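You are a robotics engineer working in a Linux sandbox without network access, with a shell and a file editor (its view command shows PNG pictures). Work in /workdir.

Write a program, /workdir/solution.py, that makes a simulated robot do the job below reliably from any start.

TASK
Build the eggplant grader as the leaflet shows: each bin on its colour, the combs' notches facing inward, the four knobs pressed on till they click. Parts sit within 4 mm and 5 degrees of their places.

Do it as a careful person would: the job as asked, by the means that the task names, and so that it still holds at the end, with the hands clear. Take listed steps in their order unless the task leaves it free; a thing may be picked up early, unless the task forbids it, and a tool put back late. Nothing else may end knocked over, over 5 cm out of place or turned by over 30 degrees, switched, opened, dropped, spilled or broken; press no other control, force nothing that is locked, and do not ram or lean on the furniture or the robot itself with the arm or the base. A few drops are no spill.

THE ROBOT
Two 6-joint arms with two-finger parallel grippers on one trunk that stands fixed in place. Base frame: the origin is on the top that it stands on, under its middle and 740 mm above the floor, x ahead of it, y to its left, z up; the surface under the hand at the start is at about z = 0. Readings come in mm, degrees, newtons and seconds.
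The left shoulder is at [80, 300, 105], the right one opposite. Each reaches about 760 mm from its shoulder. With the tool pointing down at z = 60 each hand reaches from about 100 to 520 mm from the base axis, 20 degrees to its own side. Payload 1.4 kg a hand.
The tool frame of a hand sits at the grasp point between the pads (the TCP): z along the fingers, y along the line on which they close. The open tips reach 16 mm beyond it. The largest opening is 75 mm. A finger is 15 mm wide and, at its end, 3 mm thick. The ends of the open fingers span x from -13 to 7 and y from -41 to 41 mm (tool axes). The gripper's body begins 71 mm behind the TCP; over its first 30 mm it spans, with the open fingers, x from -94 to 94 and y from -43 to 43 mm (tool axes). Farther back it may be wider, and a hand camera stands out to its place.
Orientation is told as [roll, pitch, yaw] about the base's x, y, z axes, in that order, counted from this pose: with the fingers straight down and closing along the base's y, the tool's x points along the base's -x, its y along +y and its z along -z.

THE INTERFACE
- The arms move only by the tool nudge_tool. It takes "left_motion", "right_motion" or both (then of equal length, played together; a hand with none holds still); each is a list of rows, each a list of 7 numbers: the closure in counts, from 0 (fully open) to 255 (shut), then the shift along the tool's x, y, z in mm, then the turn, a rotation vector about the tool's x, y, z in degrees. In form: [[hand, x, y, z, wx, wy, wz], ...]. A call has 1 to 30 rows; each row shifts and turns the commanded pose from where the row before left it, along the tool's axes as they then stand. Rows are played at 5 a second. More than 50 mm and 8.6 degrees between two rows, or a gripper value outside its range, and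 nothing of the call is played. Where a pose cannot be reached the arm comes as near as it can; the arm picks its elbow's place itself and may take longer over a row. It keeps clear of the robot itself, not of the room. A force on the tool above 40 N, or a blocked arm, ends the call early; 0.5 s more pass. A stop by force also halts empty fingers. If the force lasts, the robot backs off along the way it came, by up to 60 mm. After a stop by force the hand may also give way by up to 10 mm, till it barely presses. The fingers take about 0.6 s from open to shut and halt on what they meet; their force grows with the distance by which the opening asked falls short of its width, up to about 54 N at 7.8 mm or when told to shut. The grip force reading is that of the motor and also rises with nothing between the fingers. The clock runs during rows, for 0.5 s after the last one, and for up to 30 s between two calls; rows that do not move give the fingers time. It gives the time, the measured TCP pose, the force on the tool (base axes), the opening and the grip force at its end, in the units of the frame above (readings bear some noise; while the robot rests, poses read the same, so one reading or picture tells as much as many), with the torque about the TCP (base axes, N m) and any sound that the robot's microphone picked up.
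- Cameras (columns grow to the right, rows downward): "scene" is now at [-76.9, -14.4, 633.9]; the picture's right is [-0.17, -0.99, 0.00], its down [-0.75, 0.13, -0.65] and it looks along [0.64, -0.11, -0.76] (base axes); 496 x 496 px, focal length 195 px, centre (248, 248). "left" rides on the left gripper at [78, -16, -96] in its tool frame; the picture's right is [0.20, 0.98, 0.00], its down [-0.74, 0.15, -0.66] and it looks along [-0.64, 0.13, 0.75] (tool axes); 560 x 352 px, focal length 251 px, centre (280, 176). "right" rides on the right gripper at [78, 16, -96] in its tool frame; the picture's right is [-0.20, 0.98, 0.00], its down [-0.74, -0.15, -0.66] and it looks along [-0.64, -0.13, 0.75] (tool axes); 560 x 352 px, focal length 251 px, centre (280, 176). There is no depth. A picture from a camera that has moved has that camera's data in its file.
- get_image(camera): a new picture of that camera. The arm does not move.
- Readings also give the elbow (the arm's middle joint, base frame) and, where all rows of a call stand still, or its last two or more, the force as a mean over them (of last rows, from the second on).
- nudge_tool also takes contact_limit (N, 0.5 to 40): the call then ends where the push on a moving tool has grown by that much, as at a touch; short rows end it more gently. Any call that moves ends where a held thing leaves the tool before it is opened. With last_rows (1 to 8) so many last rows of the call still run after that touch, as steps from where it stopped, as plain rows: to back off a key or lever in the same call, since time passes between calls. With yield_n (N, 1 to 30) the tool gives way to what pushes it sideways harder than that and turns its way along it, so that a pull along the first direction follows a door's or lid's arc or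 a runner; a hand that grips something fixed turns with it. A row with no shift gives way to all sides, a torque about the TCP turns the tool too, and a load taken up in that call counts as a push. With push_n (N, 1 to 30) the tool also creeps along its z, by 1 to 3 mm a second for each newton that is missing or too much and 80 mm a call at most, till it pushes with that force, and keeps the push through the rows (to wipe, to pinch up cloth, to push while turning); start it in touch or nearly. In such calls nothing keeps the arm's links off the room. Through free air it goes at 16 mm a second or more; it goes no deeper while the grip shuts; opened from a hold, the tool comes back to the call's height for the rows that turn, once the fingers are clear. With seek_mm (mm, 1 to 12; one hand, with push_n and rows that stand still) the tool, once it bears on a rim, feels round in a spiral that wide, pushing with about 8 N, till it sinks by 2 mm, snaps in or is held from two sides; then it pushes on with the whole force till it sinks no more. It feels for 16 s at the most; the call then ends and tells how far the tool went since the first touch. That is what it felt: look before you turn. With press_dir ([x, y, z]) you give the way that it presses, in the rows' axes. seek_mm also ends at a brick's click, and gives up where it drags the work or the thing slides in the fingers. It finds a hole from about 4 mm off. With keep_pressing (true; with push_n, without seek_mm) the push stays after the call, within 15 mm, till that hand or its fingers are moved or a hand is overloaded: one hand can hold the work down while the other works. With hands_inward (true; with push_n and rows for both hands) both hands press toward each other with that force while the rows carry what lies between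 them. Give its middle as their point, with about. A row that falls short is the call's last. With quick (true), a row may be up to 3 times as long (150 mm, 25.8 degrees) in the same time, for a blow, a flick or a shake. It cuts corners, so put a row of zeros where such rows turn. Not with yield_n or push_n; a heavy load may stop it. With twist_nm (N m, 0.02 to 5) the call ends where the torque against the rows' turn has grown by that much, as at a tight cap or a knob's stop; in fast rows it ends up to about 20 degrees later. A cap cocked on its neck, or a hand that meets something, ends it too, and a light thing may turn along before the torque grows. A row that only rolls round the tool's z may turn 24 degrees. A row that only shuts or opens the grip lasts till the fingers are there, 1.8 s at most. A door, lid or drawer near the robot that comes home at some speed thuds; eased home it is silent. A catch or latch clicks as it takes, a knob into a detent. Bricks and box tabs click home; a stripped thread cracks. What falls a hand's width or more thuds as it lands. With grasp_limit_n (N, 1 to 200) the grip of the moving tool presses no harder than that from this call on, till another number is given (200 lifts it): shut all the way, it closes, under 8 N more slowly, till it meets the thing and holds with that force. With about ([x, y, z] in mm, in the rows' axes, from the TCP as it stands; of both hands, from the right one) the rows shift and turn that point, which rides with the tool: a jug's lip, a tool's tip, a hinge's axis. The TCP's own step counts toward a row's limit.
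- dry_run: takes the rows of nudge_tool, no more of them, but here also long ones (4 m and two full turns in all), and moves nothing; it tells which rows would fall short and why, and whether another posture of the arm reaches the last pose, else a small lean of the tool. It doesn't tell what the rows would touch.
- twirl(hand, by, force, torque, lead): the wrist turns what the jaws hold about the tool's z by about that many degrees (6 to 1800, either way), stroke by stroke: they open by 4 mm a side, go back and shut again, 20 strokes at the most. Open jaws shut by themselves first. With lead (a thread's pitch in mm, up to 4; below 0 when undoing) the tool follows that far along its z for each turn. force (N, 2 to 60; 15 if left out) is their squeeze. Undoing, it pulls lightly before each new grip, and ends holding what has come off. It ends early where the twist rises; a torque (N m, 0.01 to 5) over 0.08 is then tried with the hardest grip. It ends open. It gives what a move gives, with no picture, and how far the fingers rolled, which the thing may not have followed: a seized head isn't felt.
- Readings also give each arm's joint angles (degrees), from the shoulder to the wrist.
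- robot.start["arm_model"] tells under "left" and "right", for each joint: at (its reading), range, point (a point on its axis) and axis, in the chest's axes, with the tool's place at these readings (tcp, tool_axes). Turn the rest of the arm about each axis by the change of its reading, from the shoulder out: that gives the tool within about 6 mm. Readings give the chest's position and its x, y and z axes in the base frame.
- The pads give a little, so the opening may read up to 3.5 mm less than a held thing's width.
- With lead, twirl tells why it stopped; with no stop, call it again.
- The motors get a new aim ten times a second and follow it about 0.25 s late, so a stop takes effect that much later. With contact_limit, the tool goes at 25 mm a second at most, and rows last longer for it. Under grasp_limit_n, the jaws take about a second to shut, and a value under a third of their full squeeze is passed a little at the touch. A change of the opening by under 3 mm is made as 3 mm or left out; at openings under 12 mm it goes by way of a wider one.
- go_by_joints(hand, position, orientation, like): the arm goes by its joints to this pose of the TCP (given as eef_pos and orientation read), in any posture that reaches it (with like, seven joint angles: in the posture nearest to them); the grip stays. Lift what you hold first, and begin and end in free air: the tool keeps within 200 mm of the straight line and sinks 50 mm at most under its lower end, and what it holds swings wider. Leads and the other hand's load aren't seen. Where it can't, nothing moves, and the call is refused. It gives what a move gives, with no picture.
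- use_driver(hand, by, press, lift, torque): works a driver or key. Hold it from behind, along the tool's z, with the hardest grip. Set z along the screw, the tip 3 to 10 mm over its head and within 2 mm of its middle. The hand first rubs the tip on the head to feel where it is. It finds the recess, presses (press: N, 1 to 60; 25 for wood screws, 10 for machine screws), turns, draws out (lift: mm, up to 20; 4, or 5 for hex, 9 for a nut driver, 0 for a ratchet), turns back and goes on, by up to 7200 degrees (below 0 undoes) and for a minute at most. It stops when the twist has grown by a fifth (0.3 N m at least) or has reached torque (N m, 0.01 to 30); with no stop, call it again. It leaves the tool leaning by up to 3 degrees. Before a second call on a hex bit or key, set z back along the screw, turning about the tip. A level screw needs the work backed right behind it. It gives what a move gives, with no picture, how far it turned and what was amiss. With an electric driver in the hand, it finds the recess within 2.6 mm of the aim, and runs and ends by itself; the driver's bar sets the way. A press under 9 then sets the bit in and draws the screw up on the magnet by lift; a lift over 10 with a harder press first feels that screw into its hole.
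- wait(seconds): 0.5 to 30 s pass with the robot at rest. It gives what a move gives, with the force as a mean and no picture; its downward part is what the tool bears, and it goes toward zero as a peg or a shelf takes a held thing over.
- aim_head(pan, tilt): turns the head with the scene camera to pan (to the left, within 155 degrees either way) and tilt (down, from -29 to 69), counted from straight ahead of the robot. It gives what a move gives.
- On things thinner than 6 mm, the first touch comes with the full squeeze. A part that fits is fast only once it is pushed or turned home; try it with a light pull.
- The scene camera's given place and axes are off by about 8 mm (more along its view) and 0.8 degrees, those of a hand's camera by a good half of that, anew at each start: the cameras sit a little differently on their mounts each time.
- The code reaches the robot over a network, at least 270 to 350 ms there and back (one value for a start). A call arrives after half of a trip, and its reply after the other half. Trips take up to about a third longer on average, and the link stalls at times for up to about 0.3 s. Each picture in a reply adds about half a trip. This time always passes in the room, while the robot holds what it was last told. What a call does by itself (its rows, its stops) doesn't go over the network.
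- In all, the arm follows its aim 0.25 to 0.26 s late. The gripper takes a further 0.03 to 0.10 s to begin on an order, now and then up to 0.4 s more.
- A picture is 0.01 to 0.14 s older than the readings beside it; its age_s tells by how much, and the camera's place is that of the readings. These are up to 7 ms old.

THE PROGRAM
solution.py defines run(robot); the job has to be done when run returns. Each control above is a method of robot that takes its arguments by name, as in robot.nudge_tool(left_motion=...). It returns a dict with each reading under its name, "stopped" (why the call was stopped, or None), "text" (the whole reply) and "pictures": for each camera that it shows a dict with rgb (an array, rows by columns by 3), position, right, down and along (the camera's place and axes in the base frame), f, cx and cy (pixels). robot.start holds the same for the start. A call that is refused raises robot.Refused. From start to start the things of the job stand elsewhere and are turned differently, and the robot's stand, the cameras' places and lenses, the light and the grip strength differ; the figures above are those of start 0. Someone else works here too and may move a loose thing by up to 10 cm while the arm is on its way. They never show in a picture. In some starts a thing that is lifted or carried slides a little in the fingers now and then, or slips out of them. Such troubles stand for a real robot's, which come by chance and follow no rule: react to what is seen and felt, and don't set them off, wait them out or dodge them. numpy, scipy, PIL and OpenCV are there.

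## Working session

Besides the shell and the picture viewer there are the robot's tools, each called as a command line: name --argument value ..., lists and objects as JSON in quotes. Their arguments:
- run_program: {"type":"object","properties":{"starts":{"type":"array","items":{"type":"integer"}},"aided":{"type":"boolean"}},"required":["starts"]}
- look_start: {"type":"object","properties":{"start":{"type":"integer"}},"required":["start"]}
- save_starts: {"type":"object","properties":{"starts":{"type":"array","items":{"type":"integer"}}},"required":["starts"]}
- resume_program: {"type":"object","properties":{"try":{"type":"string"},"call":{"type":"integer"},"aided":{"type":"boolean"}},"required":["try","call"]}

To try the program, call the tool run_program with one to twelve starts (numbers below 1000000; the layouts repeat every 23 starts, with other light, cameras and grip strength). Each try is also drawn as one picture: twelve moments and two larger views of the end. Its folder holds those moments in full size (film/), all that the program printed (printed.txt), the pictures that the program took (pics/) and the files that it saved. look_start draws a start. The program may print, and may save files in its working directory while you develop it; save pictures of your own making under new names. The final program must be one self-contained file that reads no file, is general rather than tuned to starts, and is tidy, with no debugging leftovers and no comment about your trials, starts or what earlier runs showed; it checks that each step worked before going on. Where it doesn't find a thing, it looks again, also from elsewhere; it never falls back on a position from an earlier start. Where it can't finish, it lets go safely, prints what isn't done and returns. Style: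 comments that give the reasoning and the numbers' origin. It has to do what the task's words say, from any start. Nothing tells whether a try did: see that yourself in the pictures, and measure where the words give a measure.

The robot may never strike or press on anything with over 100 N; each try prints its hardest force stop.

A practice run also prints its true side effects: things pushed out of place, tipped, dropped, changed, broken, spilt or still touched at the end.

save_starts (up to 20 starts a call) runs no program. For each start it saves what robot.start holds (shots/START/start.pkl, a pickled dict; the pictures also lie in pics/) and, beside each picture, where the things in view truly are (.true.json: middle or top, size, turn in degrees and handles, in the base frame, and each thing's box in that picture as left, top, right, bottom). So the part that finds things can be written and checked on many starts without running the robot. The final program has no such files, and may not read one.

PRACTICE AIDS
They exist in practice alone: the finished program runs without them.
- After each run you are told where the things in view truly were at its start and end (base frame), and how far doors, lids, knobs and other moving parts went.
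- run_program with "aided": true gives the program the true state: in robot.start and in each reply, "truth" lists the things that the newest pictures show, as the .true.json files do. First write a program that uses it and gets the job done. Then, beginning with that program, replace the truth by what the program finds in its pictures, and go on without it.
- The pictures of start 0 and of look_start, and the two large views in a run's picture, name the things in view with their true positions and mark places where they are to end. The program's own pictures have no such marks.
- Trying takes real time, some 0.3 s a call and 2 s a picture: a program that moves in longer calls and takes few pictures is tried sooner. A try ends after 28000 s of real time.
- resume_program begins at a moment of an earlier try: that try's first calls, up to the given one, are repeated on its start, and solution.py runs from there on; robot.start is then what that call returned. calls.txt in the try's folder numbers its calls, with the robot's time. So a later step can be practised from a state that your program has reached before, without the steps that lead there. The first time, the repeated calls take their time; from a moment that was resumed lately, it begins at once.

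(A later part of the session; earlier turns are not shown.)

```bash
cd /workdir; cat dev/p65*.py dev/p70*.py
```

```text
# ---------------------------------------------------------------------------
# How the parts may be held, and where they belong
# ---------------------------------------------------------------------------

BACK_OFF = 45.0              # a hand comes and goes this far along its fingers
LEANS = np.arange(-52.5, 53, 7.5)
HALF_TURN = flat(0, 0, 180)


def backed(T, distance=BACK_OFF):
    return T @ pose((0, 0, -distance))


def raised(T, height):
    return T + height * (pose(UP) - np.eye(4))


def placed(T, balls):
    """Centres (..., n, 3) of balls that ride with the poses T (..., 4, 4)."""
    return balls[:, :3] @ np.swapaxes(T[..., :3, :3], -1, -2) + T[..., None, :3, 3]


class Grips:
    """The tool poses, in a part's axes, at which it can be pinched, each with a cost."""

    def __init__(self, shape, pinches, width, wide, weight, alike=(np.eye(4), HALF_TURN)):
        """pinches: (point, direction of closing, cost); wide: the opening to come with;
        weight: in N, as the arm feels it; alike: the turns that leave the part looking the same."""
        self.width, self.wide, self.weight, self.alike = width, wide, weight, np.array(alike)
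        self.loose = max(width + 8, 13.0)         # smaller openings are reached by way of a wider one
        poses, costs = [], []
        for point, across, cost in pinches:
            for y in (across, -across):
                for lean in LEANS:
                    z = rot(y, lean) @ unit(y * y[2] - UP)
                    poses.append(pose(point - PINCH * z, np.c_[np.cross(y, z), y, z]))
                    costs.append(cost + (lean / 45) ** 2)
        poses, room = np.array(poses), np.inf
        for hand in HANDS:
            balls = hand_balls(hand, wide)
            for back in (0, 15, 30):
                far = shape.distance(placed(backed(poses, back), balls), balls[:, 3] + 12)
                room = np.minimum(room, (far - 1.15 * balls[:, 3]).min(1))
        self.poses = poses[room > 2.5]
        self.costs = (costs + ramp(room, 6, 2.5))[room > 2.5]
        corners = shape.hull()
        edges = [dotted([a, b], 10) for a in corners for b in corners if (b > a).sum() == 1 and (b >= a).all()]
        self.outline = np.unique(np.concatenate(edges), axis=0)


def bin_grips(shape):
    """By a wall, which slopes by 2 degrees: the gap between two bins is too narrow for a finger."""
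    pinches = []
    for k in (-1, 1):
        pinches += [(np.array([k * 26.35, y, 30]), rot("y", 2 * k)[:, 0], abs(y) / 40) for y in (-30, -15, 0, 15, 30)]
        pinches += [(np.array([x, k * 73.8, 30]), rot("x", -2.4 * k)[:, 1], 2.0) for x in (-10, 0, 10)]
    return Grips(shape, pinches, 3.0, 24.0, 0.5)


def comb_grips(shape, colour):
    """Below the pockets; the farther from the middle, the more its weight twists it in the fingers."""
    pinches = [(np.array([0, y, COMB_TOP[colour] - 21]), np.eye(3)[0], (y / 28) ** 2) for y in range(-50, 51, 10)]
    return Grips(shape, pinches, 16.0, 34.0, COMB_TOP[colour] / 44, [np.eye(4)])


def rod_grips(shape):
    """Near the middle; with the very tips only if it lies on the table."""
    pinches = [(np.array([0.0, y, 0]), rot("y", roll)[:, 0], (y / 25) ** 2 + (roll / 45) ** 2)
               for y in (-30, -15, 0, 15, 30) for roll in range(-40, 41, 10)]
    pinches += [(np.array([0.0, y, z]), np.eye(3)[0], (y / 25) ** 2 + z) for y in (-15, 0, 15) for z in (3.5, 5)]
    return Grips(shape, pinches, 2 * ROD_RADIUS, 22.0, 0.6,
                 [pose(R=rot("z", end) @ rot("y", roll)) for end in (0, 180) for roll in range(-80, 81, 10)])


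def keeper_grips(shape):
    pinches = [(np.array([0, y, z]), np.eye(3)[0], (y / 40) ** 2 + (z - 8.5) / 4)
               for y in range(-60, 61, 15) for z in (8.5, 10, 11.5)]
    return Grips(shape, pinches, 16.0, 34.0, 0.4)


def knob_grips(shape):
    pinches = [(z * UP, rot("z", yaw)[:, 0], (z - 9) / 4) for yaw in range(0, 180, 15) for z in (9, 10.5, 12)]
    return Grips(shape, pinches, 2 * KNOB_RADIUS, 36.0, 0.0, [flat(0, 0, yaw) for yaw in range(0, 360, 15)])


# The part's ends (across, along, up; from their places) before and after one of them goes in,
# and how far off (across, along) that end may be for it.
Stage = namedtuple("Stage", "hover sunk window")


class Seat:
    """Where a part belongs: a pose in its parent's axes."""

    TOLERANCE = 3.3              # the task's 4 mm, less what the pictures may be off

    def __init__(self, parent, T, depth, ends, window=(1.0, 1.0), slide=0.0, lift=None, clicks=False):
        """depth: how far the part sinks after it can first touch; ends: [(point of the part, what takes it)];
        slide: how far short of its stop the first end may go in; lift: height at which it is in the open;
        clicks: whether it has to be pressed home."""
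        self.parent, self.T, self.depth, self.ends, self.clicks = parent, T, depth, ends, clicks
        self.window, self.slide, self.lift = np.array(window), slide, lift or depth + 20
        self.roomy = min(window) > 2 and not slide

    def points(self):
        return np.array([point for point, _ in self.ends], float)

    def takers(self):
        return list(dict.fromkeys(taker for _, taker in self.ends if taker))

    def relative(self):
        return self.T

    def pose(self):
        return self.parent.pose() @ self.relative() if self.parent else self.relative()

    def _axes(self):
        """Level axes: across, along (from the first end to the last) and up."""
        along = unit(self.pose()[:3, 1] * [1, 1, 0]) * (-1 if self.ends[0][0][1] > 0 else 1)
        return np.c_[np.cross(along, UP), along, UP]

    def miss(self, T):
        """How far from their places the ends are with the part at T."""
        return (apply(T, self.points()) - apply(self.pose(), self.points())) @ self._axes()

    def missed_by(self, miss):
        """The part's pose at which its ends are that far from their places."""
        T = self.pose()
        ends = apply(T, self.points())
        to = ends + miss @ self._axes().T
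        R = turn(np.degrees(np.cross(unit(ends[-1] - ends[0]), unit(to[-1] - to[0])))) @ T[:3, :3]
        return pose(to[0] - R @ self.points()[0], R)

    def stages(self):
        """A long part goes in one end first, so that only one thing at a time has to be hit.

        Where it can, that end enters short of its stop and then slides up against it, which frees
        the other end lengthwise; the sides then guide it down like the blades of scissors.
        """
        def at(slide, heights, lowest):
            return np.array([(0, slide, max(self.depth + height, lowest)) for height in heights[:len(self.ends)]])

        if self.roomy:
            return [Stage(at(0, (2, 2), 0.5), at(0, (-5, -5), 0.5), self.window)]
        first = Stage(at(self.slide, (2, 11), 0.5), at(self.slide, (-6, 3), -0.5), self.window)
        if self.slide:
            beyond = -0.8 * self.slide             # the soft wrist makes a newton or less of this
            return [first, Stage(at(beyond, (-6.5, 3), 0.5), at(beyond, (-11, -9), -0.5), self.window)]
        return [first, Stage(at(0, (-7, 2), 0.5), at(0, (-12, -6), -0.5), self.window)][:len(self.ends)]

    def holds(self, T):
        """Whether a part at T is in it: on a rim it would be higher by the whole depth."""
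        miss = self.miss(T)
        return np.hypot(*miss[:, :2].T).max() < self.TOLERANCE and np.abs(miss[:, 2]).max() < max(0.6 * self.depth, 3.0)

    def ends_in(self, T):
        """How many of the ends, from the first on, have gone in with the part at T."""
        return int(np.cumprod(self.miss(T)[:, 2] < max(self.depth - 2.4, 3.0)).sum())


class RodSeat(Seat):
    """Between a pocket of the tall comb and the one across from it, wherever the combs stand."""

    TOLERANCE = 6.5              # half a pocket: once in, a rod has less play than pictures of it have scatter

    def __init__(self, base, combs, number):
        # A rod is round, so it finds its pocket from some millimetres off.
        ends = [((0, -ROD_HALF, 0), combs[0]), ((0, ROD_HALF, 0), combs[1])]
        super().__init__(base, None, POCKET_DEPTH, ends, (3.0, 4.0), 4.5)
        self.pockets = [(comb, (POCKET_BACK, k * POCKETS[comb.colour][number], COMB_TOP[comb.colour] - POCKET_DEPTH + ROD_RADIUS))
                        for comb, k in zip(combs, (1, -1))]

    def relative(self):
        a, b = (apply(comb.relative(), pocket) for comb, pocket in self.pockets)
        along = unit(b - a)
        across = unit(np.cross(along, UP))
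        return pose((a + b) / 2, np.c_[across, along, np.cross(across, along)])


class Hunt:
    """Where an opening may truly be, given the spots at which a part has failed to go in."""

    SPOTS = np.mgrid[-3:3.1:0.25, -3:3.1:0.25].reshape(2, -1).T

    def __init__(self, window):
        self.window = window
        self.odds = (1 + (self.SPOTS ** 2).sum(1)) ** -2.5      # pictures place it within a millimetre, mostly

    def _hits(self, landings):
        return np.exp(-0.7 * cdist(landings / self.window, self.SPOTS / self.window) ** 3)

    def aim(self):
        return self.SPOTS[(self._hits(self.SPOTS) @ self.odds).argmax()]

    def failed(self, landing):
        self.odds = self.odds * (1 - 0.9 * self._hits(landing[None])[0])


# ---------------------------------------------------------------------------
# Planning: keeping clear, routes, views and grasps
# ---------------------------------------------------------------------------

FREE_AREA = ((-330, 640), (-570, 480))     # clear of the walls; so is the table around things that lie beyond
TRAVEL_GAP = 15.0                          # mm: more than a moving arm strays from its path
REST = np.array([0.0, -33.0, 104.0, 63.0, 90.0, 0.0])      # the hand drawn in, 260 mm up
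JOINT_WEIGHT = np.array([7.0, 7.0, 6.0, 3.5, 3.5, 2.0])    # about the mm that a degree moves the hand

Move = namedtuple("Move", "cost arm grasp alike seat")


class Planner:
    def __init__(self, world):
        self.world, self.random = world, world.random

    def clearance(self, arm, q, opening=None, ignore=(), floor=0.0, others=None):
        """For joint angles (n, 6): the least distance from the arm and its load to anything, up to 30 mm.

        others: the balls of the other arm, if not as it stands.
        """
        world, q = self.world, np.reshape(q, (-1, 6))
        if len(q) > 200:
            return np.concatenate([self.clearance(arm, part, opening, ignore, floor, others)
                                   for part in np.array_split(q, len(q) // 200 + 1)])
        hand = hand_balls(arm.name, opening or arm.opening())
        if arm.held and arm.held not in ignore:
            load = apply(arm.held.relative(), arm.held.grips.outline)
            hand = np.r_[hand, np.c_[load, np.zeros(len(load))]]
        T, points, axes = arm.chain(q)
        links, in_hand = link_balls(points, axes), placed(T, hand)
        centres = np.concatenate([links[:, 2:, :3], in_hand], 1)
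        radii = np.r_[link_balls(*chain(arm.name, REST)[1:])[2:, 3] + 8, hand[:, 3] + 4 * (hand[:, 3] > 0)]
        things = [t for t in world.known() if t.parent is not arm and t not in ignore]
        bodies = [(t.shape, t.pose()) for t in things] + [(world.stand, np.eye(4))]
        hulls = [apply(T, shape.hull()) for shape, T in bodies]
        area = np.array(FREE_AREA, float).T
        for t in world.known():
            if not t.parent and t.name != "leaflet":
                corners = apply(t.pose(), t.shape.hull())[:, :2]
                area = np.array([np.minimum(area[0], corners.min(0) - 65), np.maximum(area[1], corners.max(0) + 65)])
        inside = np.minimum(centres[..., :2] - area[0], area[1] - centres[..., :2]).min(-1)
        above = centres[..., 2] - floor * (np.arange(len(radii)) > 2)      # the upper arm cannot rise
        room = np.minimum(np.minimum(above, inside) - radii, 30.0)
        for (shape, T), hull in zip(bodies, hulls):
            low, high = hull.min(0), hull.max(0)
            near = np.nonzero(centres[..., 2] - radii < high[2] + 30)
            some, reach = centres[near], radii[near[1]] + 30
            rows = ((some[:, :2] > low[:2] - reach[:, None]) & (some[:, :2] < high[:2] + reach[:, None])).all(1)
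            near, reach = (near[0][rows], near[1][rows]), reach[rows]
            room[near] = np.minimum(room[near], shape.distance(apply(inv(T), some[rows]), reach) - reach + 30)
        room = room.min(1)
        # The robot refuses poses that come near itself.
        own = np.linalg.norm(in_hand[:, ::3, None] - links[:, None, :6, :3], axis=3) - hand[::3, 3, None] - links[:, None, :6, 3]
        others = world.other(arm).balls() if others is None else others
        others = others[(others[:, 3] > 0) | (np.arange(len(others)) % 4 == 0)]
        rows = (radii > 0) | (np.arange(len(radii)) % 4 == 0)
        apart = cdist(centres[:, rows].reshape(-1, 3), others[:, :3]) - others[:, 3]
        apart = apart.min(1).reshape(len(q), rows.sum()) - radii[rows]
        return np.minimum(room, np.minimum(own.min((1, 2), initial=99) - 5, apart.min(1) - 10))

    # --- routes

    def route(self, arm, goal, floor=0.0):
        """Corners of a path in joint space that keeps clear, or None.  It may begin and end in a tight spot."""
        start = arm.joints()
        ends = fk(arm.name, [start, goal])[:, :3, 3]
        tight = self.clearance(arm, [start, goal], floor=floor)
        if self.clearance(arm, goal, floor=-10) < 0:
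            return None

        def free(q):
            far = cdist(fk(arm.name, q)[:, :3, 3], ends)
            return self.clearance(arm, q, floor=floor) >= np.minimum(TRAVEL_GAP, (tight - 2 + 0.2 * far).min(1))

        def passable(a, b):
            q = np.linspace(a, b, int(sweep(arm.name, a, b) / 9) + 3)
            return free(q[2::5]).all() and free(q).all()

        if passable(start, goal):
            return [goal]
        for count, width in ((60, 1.0), (250, 2.0)):
            nodes = start + self.random.uniform(-0.4, 1.4, (count, 1)).clip(0, 1) * (goal - start)
            nodes[:, 1:4] += self.random.uniform(0, 0.9, (count, 1)) * (REST - nodes)[:, 1:4]
            nodes += width * self.random.normal(size=(count, 6)) * [4, 4, 4, 6, 6, 8]
            nodes = nodes[joint_room(nodes) > 2]
            nodes = np.r_[[start, goal], nodes[self.clearance(arm, nodes, floor=floor) > TRAVEL_GAP + 5]]
            lengths = cdist(nodes * JOINT_WEIGHT, nodes * JOINT_WEIGHT) + 60
            lengths[0, 1] = lengths[1, 0] = np.inf
            checked = set()
            for _ in range(count):                 # only the edges of the shortest path so far are checked
                before, path = dijkstra(lengths, indices=0, return_predecessors=True)[1], [1]
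                while before[path[0]] >= 0:
                    path.insert(0, before[path[0]])
                if len(path) == 1:
                    break
                for a, b in zip(path, path[1:]):
                    if (a, b) not in checked and not passable(nodes[a], nodes[b]):
                        lengths[a, b] = lengths[b, a] = np.inf
                        break
                    checked.add((a, b))
                else:
                    return list(nodes[path[1:]])
        return None

    def way_out(self, arm, T, least):
        """The tool pose straight above T, by least or more, from which the arm can best travel."""
        heights = least + np.arange(0, 90, 10.0)
        q = arm.solve(np.array([raised(T, height) for height in heights]))
        count = max(int(np.cumprod(joint_room(q) > 1).sum()), 1)
        room = self.clearance(arm, np.nan_to_num(q[:count]))
        return raised(T, heights[np.argmax(np.minimum(room, TRAVEL_GAP + 3) - 0.02 * heights[:count])])

    # --- views

    def _clear_ones(self, arm, q, **options):
        q = q[(joint_room(q) > 4) & (np.abs(q[:, 0]) < 100)]
        return q[self.clearance(arm, q, **options) >= TRAVEL_GAP + 5] if len(q) else q

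    def views(self, arm, target, distances, **options):
        """Joint angles, in the clear, at which the target lies in the picture's free half, beyond the fingers."""
        count, picture = 5000, arm.picture
        pixels = self.random.uniform([picture.centre[0] - 110, 50], [picture.centre[0] + 110, 130], (count, 2))
        cameras = np.tile(np.eye(4), (count, 1, 1))
        cameras[:, :3, :3] = Rotation.from_quat(self.random.normal(size=(count, 4))).as_matrix()
        sight = np.einsum("nij,nj->ni", cameras[:, :3, :3], unit(picture.rays(pixels)))
        cameras[:, :3, 3] = target - sight * self.random.uniform(*distances, (count, 1))
        return self._clear_ones(arm, arm.solve(cameras[sight[:, 2] < -0.1] @ inv(arm.lens())), **options)

    def blur(self, eye, thing, ends):
        """For each (point, other thing): how unsure a picture leaves the point's place on the other (3 x 3)."""
        world = self.world
        outline = world.outline(eye, [thing] + list({other for _, other in ends if other}))
        known = np.diag(spread(4, 4, 3, 3) ** -2)
        well_inside = eye.picture.inside(outline.pixels, 25)      # the view will not be just as planned

        def unsure(what, frame):
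            rows = (outline.body == world.numbers([what])[0]) & well_inside
            return np.linalg.inv(outline.information(rows, frame) + known)[:3, :3]

        frames = [inv(eye.camera()) @ pose(apply(thing.pose(), point)) for point, _ in ends]
        return np.array([unsure(thing, frame) + (unsure(other, frame) if other else 0)
                         for frame, (_, other) in zip(frames, ends)])

    def best_views(self, arm, targets, distances, thing, ends, besides=None, **options):
        """Views of these targets; first those that add most to what the camera besides shows of the ends."""
        given = np.linalg.inv(self.blur(besides, thing, ends)) if besides else 0

        def rated(q):
            with arm.imagined_at(q):
                unsure = np.linalg.inv(np.linalg.inv(self.blur(arm, thing, ends)) + given)
            way = np.linalg.norm((q - arm.joints()) * JOINT_WEIGHT)
            return np.einsum("nii,i->", unsure, [1, 1, 0.4]) * (1 + way / 1500), tuple(q)

        views = np.concatenate([self.views(arm, target, distances, **options) for target in targets])
        best = sorted(map(rated, self.random.permutation(views)[:50 if besides else 30]))
        for width in (5.0, 3.0) if besides and best else ():
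            near = np.repeat([q for _, q in best[:3]], 20, axis=0) + self.random.normal(0, width, (20 * len(best[:3]), 6))
            best = sorted(best + list(map(rated, self.random.permutation(self._clear_ones(arm, near, **options))[:18])))
        return [np.array(q) for _, q in best]

    # --- grasps

    def _strain(self, arm, tools, lift):
        """A cost for working at these tool poses, by the nearness of joint stops; infinite if out of reach."""
        room = np.min([joint_room(arm.solve(T)) for T in (tools, backed(tools), raised(tools, lift))], 0)
        return np.where(room > 3, 2 * ramp(room, 18, 3) ** 2, np.inf)

    def _crowding(self, arm, tools, part, opening):
        """A cost for the nearness of other things to the hand, at these poses and on the way there."""
        q = arm.solve(np.array([backed(tools, back) for back in (0, 20, BACK_OFF)]))
        with self.world.other(arm).imagined_at(REST):
            others = self.world.other(arm).balls()[:3]
        room = self.clearance(arm, q, opening, [part], floor=-8, others=others).reshape(3, -1).min(0)
        balls = hand_balls(arm.name, opening)
        lowest = (placed(tools, balls)[..., 2] - 1.2 * balls[:, 3]).min(1)
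        return np.where((room > 2) & (lowest > 0.5), 2 * ramp(room, 9, 2), np.inf)

    def _costs(self, arm, part, T, seat):
        """Costs [alike, grasp] of taking a part from T to a seat, the things around left aside."""
        grips = part.grips
        there = seat.pose() @ grips.alike[:, None] @ grips.poses
        # A rod that was taken from one side and is put down from the other has its fingers askew.
        askew = (there[..., 2, 1] / 0.6) ** 2 + np.where(there[..., 2, 2] > -0.5, np.inf, 0)
        return grips.costs + self._strain(arm, T @ grips.poses, 35) + self._strain(arm, there, seat.lift) + askew

    def ease(self, part, T, seat):
        return min(self._costs(arm, part, T, seat).min() for arm in self.world.arms)

    def direct(self, part, T, seat, banned=()):
        """The cheapest Move that takes a part from T to a seat in one grasp, or None."""
        grips, moves = part.grips, []
        for arm in self.world.arms:
            costs = self._costs(arm, part, T, seat)
            for other, grasp in banned:
                if other is arm:
                    costs += 3 * np.exp(-np.linalg.norm(grips.poses[:, :3, :3] - grasp[:3, :3], axis=(1, 2)) ** 2 / 0.2)
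            usable = np.argsort(costs.min(0))[:min(np.isfinite(costs.min(0)).sum(), 250)]
            if not len(usable):
                continue
            costs = costs[:, usable] + self._crowding(arm, T @ grips.poses[usable], part, grips.wide)
            best = np.argsort(costs, axis=None)[:min(np.isfinite(costs).sum(), 250)]
            if not len(best):
                continue
            alike, grasp = np.unravel_index(best, costs.shape)
            there = seat.pose() @ grips.alike[alike] @ grips.poses[usable[grasp]]
            total = costs[alike, grasp] + self._crowding(arm, there, part, grips.loose)
            k = total.argmin()
            if np.isfinite(total[k]):
                moves.append(Move(total[k], arm, grips.poses[usable[grasp[k]]], grips.alike[alike[k]], seat))
        return min(moves, key=lambda move: move.cost, default=None)

    def free_spots(self, part, count=400):
        """Seats for a part on the table, with room around."""
        world, height = self.world, -part.shape.low[2]
        spots = np.array([flat(*v, height) for v in self.random.uniform([110, -480, 0], [540, 380, 360], (count, 3))])
        points = placed(spots, part.grips.outline)
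        room = np.min([shape.distance(apply(inv(T), points), 40).min(1) for shape, T in
                       [(t.shape, t.pose()) for t in world.known() if t is not part] + [(world.stand, np.eye(4))]], 0)
        room = np.minimum(room, (np.array(FREE_AREA)[:, 1] - 30 - points[..., :2]).min((1, 2)))
        return [Seat(None, T, 0.0, [((0, 0, 0), None)], (12.0, 12.0))
                for T in spots[(room > 25) & (points[..., 0].min(1) > 40)]]

    def put_down_spot(self, arm):
        """The nearest good Seat on the table for what the arm holds, or None."""
        part, spots = arm.held, self.free_spots(arm.held, 1500)
        balls = hand_balls(arm.name, part.grips.loose)
        for spot in spots:                 # the fingers may reach below it
            spot.T = raised(spot.T, max(1.5 - placed(spot.T @ inv(part.relative()), balls)[:, 2].min(), 0))
        tools = np.reshape([spot.T for spot in spots], (-1, 4, 4)) @ inv(part.relative())
        costs = self._strain(arm, tools, 35) + np.linalg.norm(tools[:, :3, 3] - arm.pose()[:3, 3], axis=1) / 200
        return next((spots[k] for k in np.argsort(costs)[:30] if np.isfinite(costs[k])
                     and np.isfinite(self._crowding(arm, tools[[k]], part, part.grips.loose))), None)

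    def move(self, part, seat, banned=()):
        """The next Move toward a seat: there, or to a spot on the table from which it can be taken anew."""
        T = part.pose()
        best = self.direct(part, T, seat, banned)
        if best and best.cost < 6:
            return best

        def promise(spot):
            return self.ease(part, T, spot) + self.ease(part, spot.pose(), seat)

        spots = self.free_spots(part, 3000 if len(part.grips.alike) < 3 else 100)
        for hope, k in sorted((promise(spot), k) for k, spot in enumerate(spots))[:12]:
            if best and hope + 4 > best.cost:
                break
            first, second = self.direct(part, T, spots[k], banned), self.direct(part, spots[k].pose(), seat)
            if first and second and (not best or first.cost + second.cost + 4 < best.cost):
                best = first._replace(cost=first.cost + second.cost + 4)
        return best
```

```bash
cd /workdir; cat dev/p50*.py dev/p60*.py
```

```text
# ---------------------------------------------------------------------------
# An arm: where its tool truly is, and how to get it somewhere
# ---------------------------------------------------------------------------

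# The true joint angles differ from the read ones (degrees; from pictures of a known board) by
JOINT_OFFSET = [2.0, 2.0, 2.0, 3.0, 2.5, 3.0]        # a fixed amount,
SAG = np.array([0, 0.06, 0.16, 0.15, 0.4, 0.4])      # this much for each N m of weight,
DRIFT = np.array([0.15, 0.15, 0.2, 0.25, 0.2, 0.25])  # a rest that changes with the posture,
PLAY = np.array([0.12, 0.03, 0.03, 0.04, 0.06, 0.08])  # and backlash, anew after each move.
LINK_MASSES = (1.4, 1.0, 0.5, 0.9)                   # kg: upper arm, forearm, wrist, hand
FRICTION_LAG = [0.2, 0.35, 0.35, 0.4, 0.3, 0.3]      # degrees that a joint trails its command
STIFFNESS = np.radians([80, 80, 80, 10, 10, 10])     # N m a degree, from pressing on the table
PUSH_STEP = 2.5                                      # N a row: the joints keep pace with each other
SLIP = np.array([1, 0.1, 1, 0.2, 1, 0.2])            # a held thing slides along the pads (tool axes)
PIVOT = np.array([0.2, 0.05, 0.2, 0.2, 1.5, 0.2])    # but a light touch only turns it between them


class Mishap(Exception):
    """A step did not go as planned."""


def weight_moments(hand, q):
    """Moment of the arm's own weight about each joint (N m)."""
    T, points, axes = chain(hand, q)
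    centres = [points[1:3].mean(0), points[2:4].mean(0), points[3], apply(T, (-44, 0, -110))]
    moments = np.zeros(6)
    for centre, mass, last in zip(centres, LINK_MASSES, (1, 2, 3, 5)):
        about = np.cross(centre - points, -9.81e-3 * mass * UP)
        moments[:last + 1] += (about * axes).sum(1)[:last + 1]
    return moments


class Arm:
    """Joint angles are the true ones unless they are called read."""

    def __init__(self, robot, belief, hand, on_reply):
        self.robot, self.belief, self.name, self.on_reply = robot, belief, hand, on_reply
        self.picture = Picture(robot.start["pictures"][hand])
        self.command = read_pose(robot.start, hand)
        self.command_known = False
        self.given_mount = inv(self.command) @ self.picture.camera
        self.read = read_joints(robot.start, hand)
        self.closure = 0
        self.held, self.held_width = None, 0.0
        self.offset = belief.add(JOINT_OFFSET)
        self.sag = belief.add(0.6 * SAG + 0.03)
        self.foot = belief.add([4, 4, 5, 0.8, 0.8, 0])
        self.drift = belief.add(DRIFT)
        self.play = belief.add(PLAY)
        self.tool = belief.add([0.7, 0.7, 1.5, 0.15, 0.15, 0.15])
        self.mount = belief.add([3, 3, 6, 0.5, 0.5, 0.5])        # as the interface tells
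        self.lead = np.zeros(6)                                  # what the command needs on top
        self.lag = np.array(FRICTION_LAG)
        self.lift = self.lifting = 0.0                           # upward force of the fingers: wanted, commanded
        self.note(robot.start)

    # --- where it is

    def note(self, reading):
        self._note_pose(read_pose(reading, self.name), read_joints(reading, self.name))
        self.width = reading[self.name + "_width"]
        self.force = np.array(reading[self.name + "_wrist_force"], float)

    def note_picture(self, picture):
        self.picture = picture
        self._note_pose(picture.camera @ inv(self.given_mount), self.read)

    def _note_pose(self, T, otherwise):
        read = ik(self.name, T)                                  # finer than the angles' own reading
        if np.isnan(read).any():
            read = otherwise
        moved = np.abs(read - self.read).max()
        if moved > 0.2:
            self.belief.fade(self.drift, np.exp(-(moved / 40) ** 1.5), DRIFT)
            self.belief.fade(self.play, np.exp(-moved), PLAY)
            if self.held:
                self.held.loosen(SLIP * min(0.08 + 0.02 * moved, 0.6))
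        self.read, self.moments = read, weight_moments(self.name, read)

    def error(self, x, moments):
        return x[self.offset] + x[self.drift] + x[self.play] + (SAG + x[self.sag]) * moments

    def joints(self, x=None):
        return self.read + self.error(self.belief.x if x is None else x, self.moments)

    def flange(self, x=None):
        return twist((self.belief.x if x is None else x)[self.tool])

    def root(self, x=None):
        axis = pose(ARM_AXIS[self.name])
        return axis @ twist((self.belief.x if x is None else x)[self.foot]) @ inv(axis)

    def pose(self, x=None):
        return self.root(x) @ fk(self.name, self.joints(x)) @ self.flange(x)

    def chain(self, q):
        """As chain(), with all that is known about this arm."""
        root, (T, points, axes) = self.root(), chain(self.name, q)
        return root @ T @ self.flange(), apply(root, points), axes @ root[:3, :3].T

    def lens(self, x=None):
        """The camera in the tool's axes."""
        return self.given_mount @ twist((self.belief.x if x is None else x)[self.mount])

    def camera(self, x=None):
        return self.pose(x) @ self.lens(x)

    def used(self):
        return np.r_[self.offset, self.sag, self.foot, self.drift, self.play, self.tool, self.mount]

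    def shake(self, share=1.0):
        self.belief.loosen(self.drift, share * DRIFT)

    def solve(self, T):
        return ik(self.name, inv(self.root()) @ T @ inv(self.flange()))

    def gripping(self):
        return self.width > self.held_width / 2

    def opening(self):
        return round(4 * float(self.width)) / 4

    @contextmanager
    def imagined_at(self, q):
        """For as long as this lasts, believe that the joints are at q."""
        read, self.read = self.read, self.read + q - self.joints()
        try:
            yield
        finally:
            self.read = read

    def balls(self):
        """Balls that cover the arm as it stands, in the base frame: links first, fingers last."""
        hand = hand_balls(self.name, self.opening())
        return np.r_[link_balls(*self.chain(self.joints())[1:]),
                     np.c_[apply(self.pose(), hand[:, :3]), hand[:, 3]]]

    # --- moving

    def _send(self, rows, **options):
        """Play rows; false if they were cut short, when the command is where the tool stopped."""
        for first in range(0, len(rows), 30):
            reply = self.robot.nudge_tool(**{self.name + "_motion": rows[first:first + 30]}, **options)
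            self.on_reply(reply)
            cut_short = reply["stopped"] or "out of reach" in reply["text"]
            if cut_short:
                self.command, self.command_known = read_pose(reply, self.name), False
            if self.held and not self.gripping():
                raise Mishap(f"the {self.held.name} slipped out")
            if cut_short:
                return False
        return True

    def _row(self, step=np.eye(4)):
        return [self.closure] + untwist(step).tolist()

    def _giving(self, q):
        """Degrees by which the joints give under the force of the fingers."""
        T, points, axes = chain(self.name, q)
        return (np.cross(apply(T, PINCH * UP) - points, self.lifting * UP) * axes).sum(1) / 1000 / STIFFNESS

    def _follow(self, path, **options):
        """Lead the joints along a path, ahead of it by what friction and load hold them back."""
        rows, before = [], self.joints()
        for q in path:
            read = q - self.error(self.belief.x, weight_moments(self.name, q))
            way = np.tanh((q - before) / 0.1)
            before = np.clip(before, q - 0.5, q + 0.5)
            self.lifting += np.clip(self.lift - self.lifting, -PUSH_STEP, PUSH_STEP)
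            start, self.command = self.command, fk(self.name, read + self.lead + self.lag * way + self._giving(q))
            shift, angle = gap(start, self.command)
            count = int(max(shift / 45, angle / 8)) + 1          # a row may have 50 mm and 8.6 degrees
            poses = [blend(start, self.command, k / count) for k in range(count + 1)]
            rows += [self._row(inv(a) @ b) for a, b in zip(poses, poses[1:])]
        return self._send(rows + [self._row()] * 2, **options), read - self.read, way

    def _learn(self, short, way):
        if np.abs(short).max() < 3:
            self.lead = np.clip(self.lead + 0.45 * short, -2.5, 2.5)
            self.lag = np.clip(self.lag + 0.1 * short * way, 0.1, 1.2)

    def _fix_command(self):
        """Rows are steps from the command, so it has to be known; go_by_joints sets it outright."""
        angles = Rotation.from_matrix(self.command[:3, :3] @ DOWN).as_euler("xyz", degrees=True)
        try:
            self.on_reply(self.robot.go_by_joints(hand=self.name, position=self.command[:3, 3].tolist(),
                                                  orientation=angles.tolist()))
            self.command_known = True
        except self.robot.Refused:
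            pass

    def run_through(self, corners):
        """Go along straight lines in joint space, through free air."""
        if not self.command_known and len(corners) and self.pose()[2, 3] > 60:
            self._fix_command()
        path, start = [], self.joints()
        for end in corners:
            # Gently off and gently to rest, so that the arm doesn't cut corners or shake its load
            count = int(np.ceil(1.4 * max(sweep(self.name, start, end) / 36, np.abs(end - start).max() / 7)))
            shares = 0.5 - 0.5 * np.cos(np.pi * np.arange(1, count + 2) / (count + 1))
            path += [start + s * (end - start) for s in shares]
            start = end
        done, short, way = self._follow(path)
        if done:
            self._learn(short, way)
        return done

    def go(self, T, step=10.0, free=True, **options):
        """Take the tool straight to T, by step mm a row.  Unless free, it may be held back."""
        start = self.pose()
        shift, angle = gap(start, T)
        count = int(max(shift / step, angle * 4 / step, abs(self.lift - self.lifting) / PUSH_STEP)) + 1
        path = self.solve(np.array([blend(start, T, k / count) for k in range(1, count + 1)]))
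        if joint_room(path).min() < -3:
            return False
        done, short, way = self._follow(path, **options)
        if done and free:
            self._learn(short, way)
        return done

    def settle(self, T, within, tries=4):
        """Go to T, and again while friction leaves the tool farther off than within (mm)."""
        for _ in range(tries):
            if not self.go(T):
                return False
            shift, angle = gap(self.pose(), T)
            if max(shift, 1.5 * angle) < within:
                break
        return True

    def open_to(self, opening):
        closure = int(round(255 * (1 - opening / FULL_OPENING)))
        if closure != self.closure:
            self.closure = closure
            self._send([self._row()] * 3)


def sweep(hand, a, b):
    """About how far the tool, or what it holds, goes between two sets of joint angles (mm)."""
    T = fk(hand, np.linspace(a, b, 6))
    return sum(shift + 1.5 * angle for shift, angle in map(gap, T, T[1:]))


# ---------------------------------------------------------------------------
# The world: looking at things and finding them
# ---------------------------------------------------------------------------

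TABLE_AREA = ((0, 760), (-720, 580))       # where things are searched for
FOUND_SCORE = 0.42                         # of a search; a plain view scores 0.7 and more
GOOD_SHARE = 0.55                          # of a thing's edges; a plain view shows 0.7 and more
CLOSE_VIEW = 0.6                           # pixels a mm


class World:
    def __init__(self, robot):
        self.robot = robot
        self.belief = Belief()
        self.head = Head(self.belief, robot.start)
        self.arms = [Arm(robot, self.belief, hand, self.note) for hand in HANDS]
        self.things = []
        self.at_work = []                  # the things that the step under way depends on
        self.clicks = 0                    # how many have been heard
        self.stand = stand_shape()
        self.random = np.random.default_rng(0)

    def add(self, *args, **options):
        self.things.append(Thing(self.belief, *args, **options))
        return self.things[-1]

    def note(self, reply):
        self.clicks += bool(re.search("heard.*(snap|click)", reply["text"]))
        for arm in self.arms:
            arm.note(reply)

    def other(self, arm):
        return self.arms[arm is self.arms[0]]

    def known(self):
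        return [thing for thing in self.things if thing.found()]

    def family(self, thing):
        return [thing] + [t for child in self.things if child.parent is thing for t in self.family(child)]

    def save(self):
        return self.belief.x.copy(), self.belief.P.copy(), [(t.parent, t.anchor, t.viewpoints) for t in self.things]

    def restore(self, saved):
        self.belief.x, self.belief.P = saved[0].copy(), saved[1].copy()
        for thing, state in zip(self.things, saved[2]):
            thing.parent, thing.anchor, thing.viewpoints = state

    # --- what a camera should see

    def _owners(self):
        return self.known() + self.arms

    def _shapes(self):
        return [t.shape for t in self.known()] + [gripper_shape(arm.opening()) for arm in self.arms] + [self.stand]

    def _poses(self):
        return np.array([owner.pose() for owner in self._owners()] + [np.eye(4)])

    def _blinds(self, eye):
        """The balls of the arms (up to the hands' bodies) that hide things from a camera, in its axes."""
        balls = np.concatenate([arm.balls()[:LINK_BALLS + 7 * (arm is not eye)] for arm in self.arms])
        balls[:, :3] = apply(inv(eye.camera()), balls[:, :3])
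        return balls[np.linalg.norm(balls[:, :3], axis=1) > balls[:, 3] + 10]

    def numbers(self, things):
        owners = self._owners()
        return [owners.index(t) for t in things]

    def outline(self, eye, things):
        return Outline(eye.picture, list(zip(self._shapes(), inv(eye.camera()) @ self._poses())),
                       self.numbers(things), self._blinds(eye))

    def magnification(self, eye, T):
        """Pixels a mm for a thing at T."""
        return eye.picture.f / np.linalg.norm(eye.camera()[:3, 3] - T[:3, 3])

    def _viewpoint(self, eye, thing):
        return (inv(thing.pose()) @ eye.camera())[:3, 3]

    def _novelty(self, eye, thing):
        """Pictures from the same side err alike, so each further one is worth less."""
        here = self._viewpoint(eye, thing)
        return 1 / (1 + sum(np.linalg.norm(here - there) < 25 for there in thing.viewpoints[-12:])) ** 0.8

    # --- measuring

    def snap(self, eye):
        eye.note_picture(Picture(self.robot.get_image(camera=eye.name)["pictures"][eye.name]))

    def measure(self, eye, things, blur=12.0, guess=None):
        """Fit things to the eye's picture and believe it.  Gives support(things), as of a Fit.

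        guess(place, size) may tell where the fit begins; place(w) is the first thing's pose in the camera.
        """
        belief, wanted, poses = self.belief, self.numbers(things), self._poses()
        moving = list(things) + [eye] * (eye in self.arms)

        def place(x):
            poses[self.numbers(moving)] = [owner.pose(x) for owner in moving]
            return inv(eye.camera(x)) @ poses

        before = place(belief.x)
        D = belief.directions(lambda x: np.concatenate([difference(*pair) for pair in
                                                        zip(place(x)[wanted], before[wanted])]), uses(eye, *things))
        w = guess(lambda v: place(belief.x + D @ v)[wanted[0]], D.shape[1]) if guess else np.zeros(D.shape[1])
        worth = np.zeros(len(poses))
        worth[wanted] = [1.0 if thing is eye else self._novelty(eye, thing) for thing in things]
        fit = Fit(eye.picture, self._shapes(), worth, self._blinds(eye), lambda v: place(belief.x + D @ v), w, blur)
        belief.take(D, fit.w, fit.cov)
        return lambda some=things: fit.support(self.numbers(some))

    def best_of(self, attempts, least, enough=0.85):
        """Make attempts, each from the present belief, and keep the one that gives the most.

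        Gives that much.  If it is no more than least, the belief stays as it was.
        """
        saved = best = self.save()
        most = 0.0
        for attempt in attempts:
            value = attempt()
            if value > max(most, least):
                best = self.save()
            most = max(most, value)
            self.restore(saved)
            if most > enough:
                break
        self.restore(best)
        return most

    def sight_fingers(self, arm):
        """Learn from the fingers in a picture how the hand's camera sits on its mount."""
        def attempt():
            return self.measure(arm, [arm], 8.0, lambda _, size: 0.9 * self.random.normal(size=size))()[1]

        self.snap(arm)
        return self.best_of([attempt] * 8, GOOD_SHARE) > GOOD_SHARE

    def align(self, eye, thing):
        """Measure a thing that may lie far from where the picture should show it.  Gives its share."""
        def attempt():
            count, share = self.measure(eye, family, 6.0, lambda place, size: best_guess(
                eye.picture, self._marks(thing), place, size, self.random))()
            return share * (count >= 10)

        family = self.family(thing)
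        return self.best_of([attempt] * 3, GOOD_SHARE, 0.7)

    def look(self, eye):
        self.snap(eye)
        self.study(eye)

    def study(self, eye):
        """Learn from the eye's picture about all things in it, and notice those that have moved."""
        known = self.known()
        if not known:
            return
        counts = np.bincount(self.outline(eye, known).body, minlength=len(known))
        for thing in known:
            thing.seen = False
        things = [t for t, count in zip(known, counts) if count >= 10]
        if not things:
            return
        saved = self.save()
        support = self.measure(eye, things)
        if support()[1] < GOOD_SHARE:              # perhaps it is the camera that is elsewhere
            first = self.save()
            self.restore(saved)
            eye.shake(4)
            shaken, second = self.save(), self.measure(eye, things)
            if second()[1] > support()[1] + 0.1:
                support, saved = second, shaken
            else:
                self.restore(first)
        shares = {t: support([t]) for t in things}
        doubtful = [t for t in things if shares[t][1] < GOOD_SHARE]
        if doubtful:
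            self.restore(saved)
            if len(doubtful) < len(things):
                self.measure(eye, [t for t in things if t not in doubtful])
        for thing in things:
            count, share = shares[thing]
            close = self.magnification(eye, thing.pose()) > CLOSE_VIEW
            if thing in doubtful and thing in self.at_work and count >= 10 and close:
                share = self._look_closer(eye, thing)
            thing.seen = share > 0.45 and count >= 10
            thing.missed = share < 0.3 and count >= 20 and close or thing.missed and not thing.seen
            if thing.seen:
                thing.viewpoints.append(self._viewpoint(eye, thing))

    def _look_closer(self, eye, thing):
        """Try whether a thing has slipped or been moved.  Gives the share of its edges found."""
        def loosened(what, unsure):
            what.loosen(unsure)
            return self.measure(eye, self.family(what))()[1] - 0.12

        def searched():
            return self.find(eye, root, reach=150) - 0.15

        root = thing.root()
        attempts = [lambda: self.measure(eye, [thing])()[1]]
        if thing.parent:
            attempts.append(lambda: loosened(thing, 5 * SLIP if thing.parent in self.arms else spread(4, 3, 2, 2)))
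        if not root.parent:
            attempts += [lambda: loosened(root, spread(5, 0, 0, 3)), searched]
        return self.best_of(attempts, 0.4, GOOD_SHARE)

    # --- searching

    def _marks(self, thing):
        """The marks of a thing and of what lies on it, in its axes."""
        marks = [(paint, heights, *np.array(pair, float)) for paint, heights, *pair in thing.shape.marks]
        return marks + [(paint, heights, *apply(child.relative(), pair)) for child in self.things
                        if child.parent is thing for paint, heights, *pair in self._marks(child)]

    def _hidden(self, eye, family):
        """Gives hidden(paint, height): the pixels where other things may hide or mimic such a mark."""
        picture, to_camera = eye.picture, inv(eye.camera())
        robot = np.zeros((picture.height, picture.width), np.uint8)
        for ball in self._blinds(eye):
            if ball[2] > ball[3] / 2:
                cv2.fillConvexPoly(robot, picture.silhouette(ball[:3] + ball[3] * BALL_CORNERS), 1)
        owners = self.known() + [None] * 3
        solids = [(owner, paint, apply(T, corners))
                  for owner, shape, T in zip(owners, self._shapes(), self._poses()) if owner not in family
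                  for corners, paint in zip(shape.corners, shape.paints)]

        def hidden(paint, height):
            mask = robot.copy()
            for owner, other, corners in solids:
                if owner is None or TONE[other] == TONE[PAINT[paint]] or corners[:, 2].max() > height + 15:
                    seen = apply(to_camera, corners)
                    if seen[:, 2].max() > 10:
                        cv2.fillConvexPoly(mask, picture.silhouette(seen), 1)
            return cv2.dilate(mask, np.ones((5, 5), np.uint8)) > 0

        return hidden

    def candidates(self, eye, thing, reach=None):
        """Search the eye's picture for a thing on the table, with what lies on it: [(score, pose)]."""
        height = -thing.shape.low[2]
        marks = [(paint, heights, on + height * UP, beside + height * UP) for paint, heights, on, beside in self._marks(thing)]
        area = [(c - reach, c + reach) for c in thing.pose()[:2, 3]] if reach else TABLE_AREA
        peaks = search(eye.picture, eye.camera(), marks, self._hidden(eye, self.family(thing)), area,
                       thing.grain, thing.period)
        return [(score, flat(x, y, yaw, height)) for score, x, y, yaw in peaks]

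    def find(self, eye, thing, reach=None, least=0.5):
        """Search for a thing, and believe the best place.  Gives the share of its edges there, or 0.

        A place is rated by the mean of that share and the search's score, which has to exceed least.
        """
        def attempt(score, T):
            thing.put(None, T, spread(15, 0.1, 0.05, 6))
            blur = max(2.0, 1.5 * thing.grain * self.magnification(eye, T))
            count, share = self.measure(eye, self.family(thing), blur)()
            rating = (score + share) / 2 * (count >= 8 and share > 0.5)
            shares[rating] = share
            return rating

        shares = {}
        peaks = [peak for peak in self.candidates(eye, thing, reach) if peak[0] > max(FOUND_SCORE, 2 * least - 0.9)]
        rating = self.best_of([partial(attempt, *peak) for peak in peaks], least, 0.8)
        if rating <= least:
            return 0.0
        thing.seen, thing.missed = True, False
        return shares[rating]

    def verify(self, eye, thing):
        """Whether the eye's picture shows a thing well and whole enough to be sure of it, at or near its place."""
        family = self.family(thing)
        ends = apply(inv(eye.camera()) @ thing.pose(), thing.shape.hull()[::2])
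        if self.magnification(eye, thing.pose()) < CLOSE_VIEW or eye.picture.inside(eye.picture.project(ends)).mean() < 0.5:
            return False

        def as_believed():
            count, share = self.measure(eye, family)()
            return (share + 0.03) * (count >= 10)

        return self.best_of([as_believed, lambda: self.find(eye, thing, reach=80)], GOOD_SHARE) > GOOD_SHARE
```

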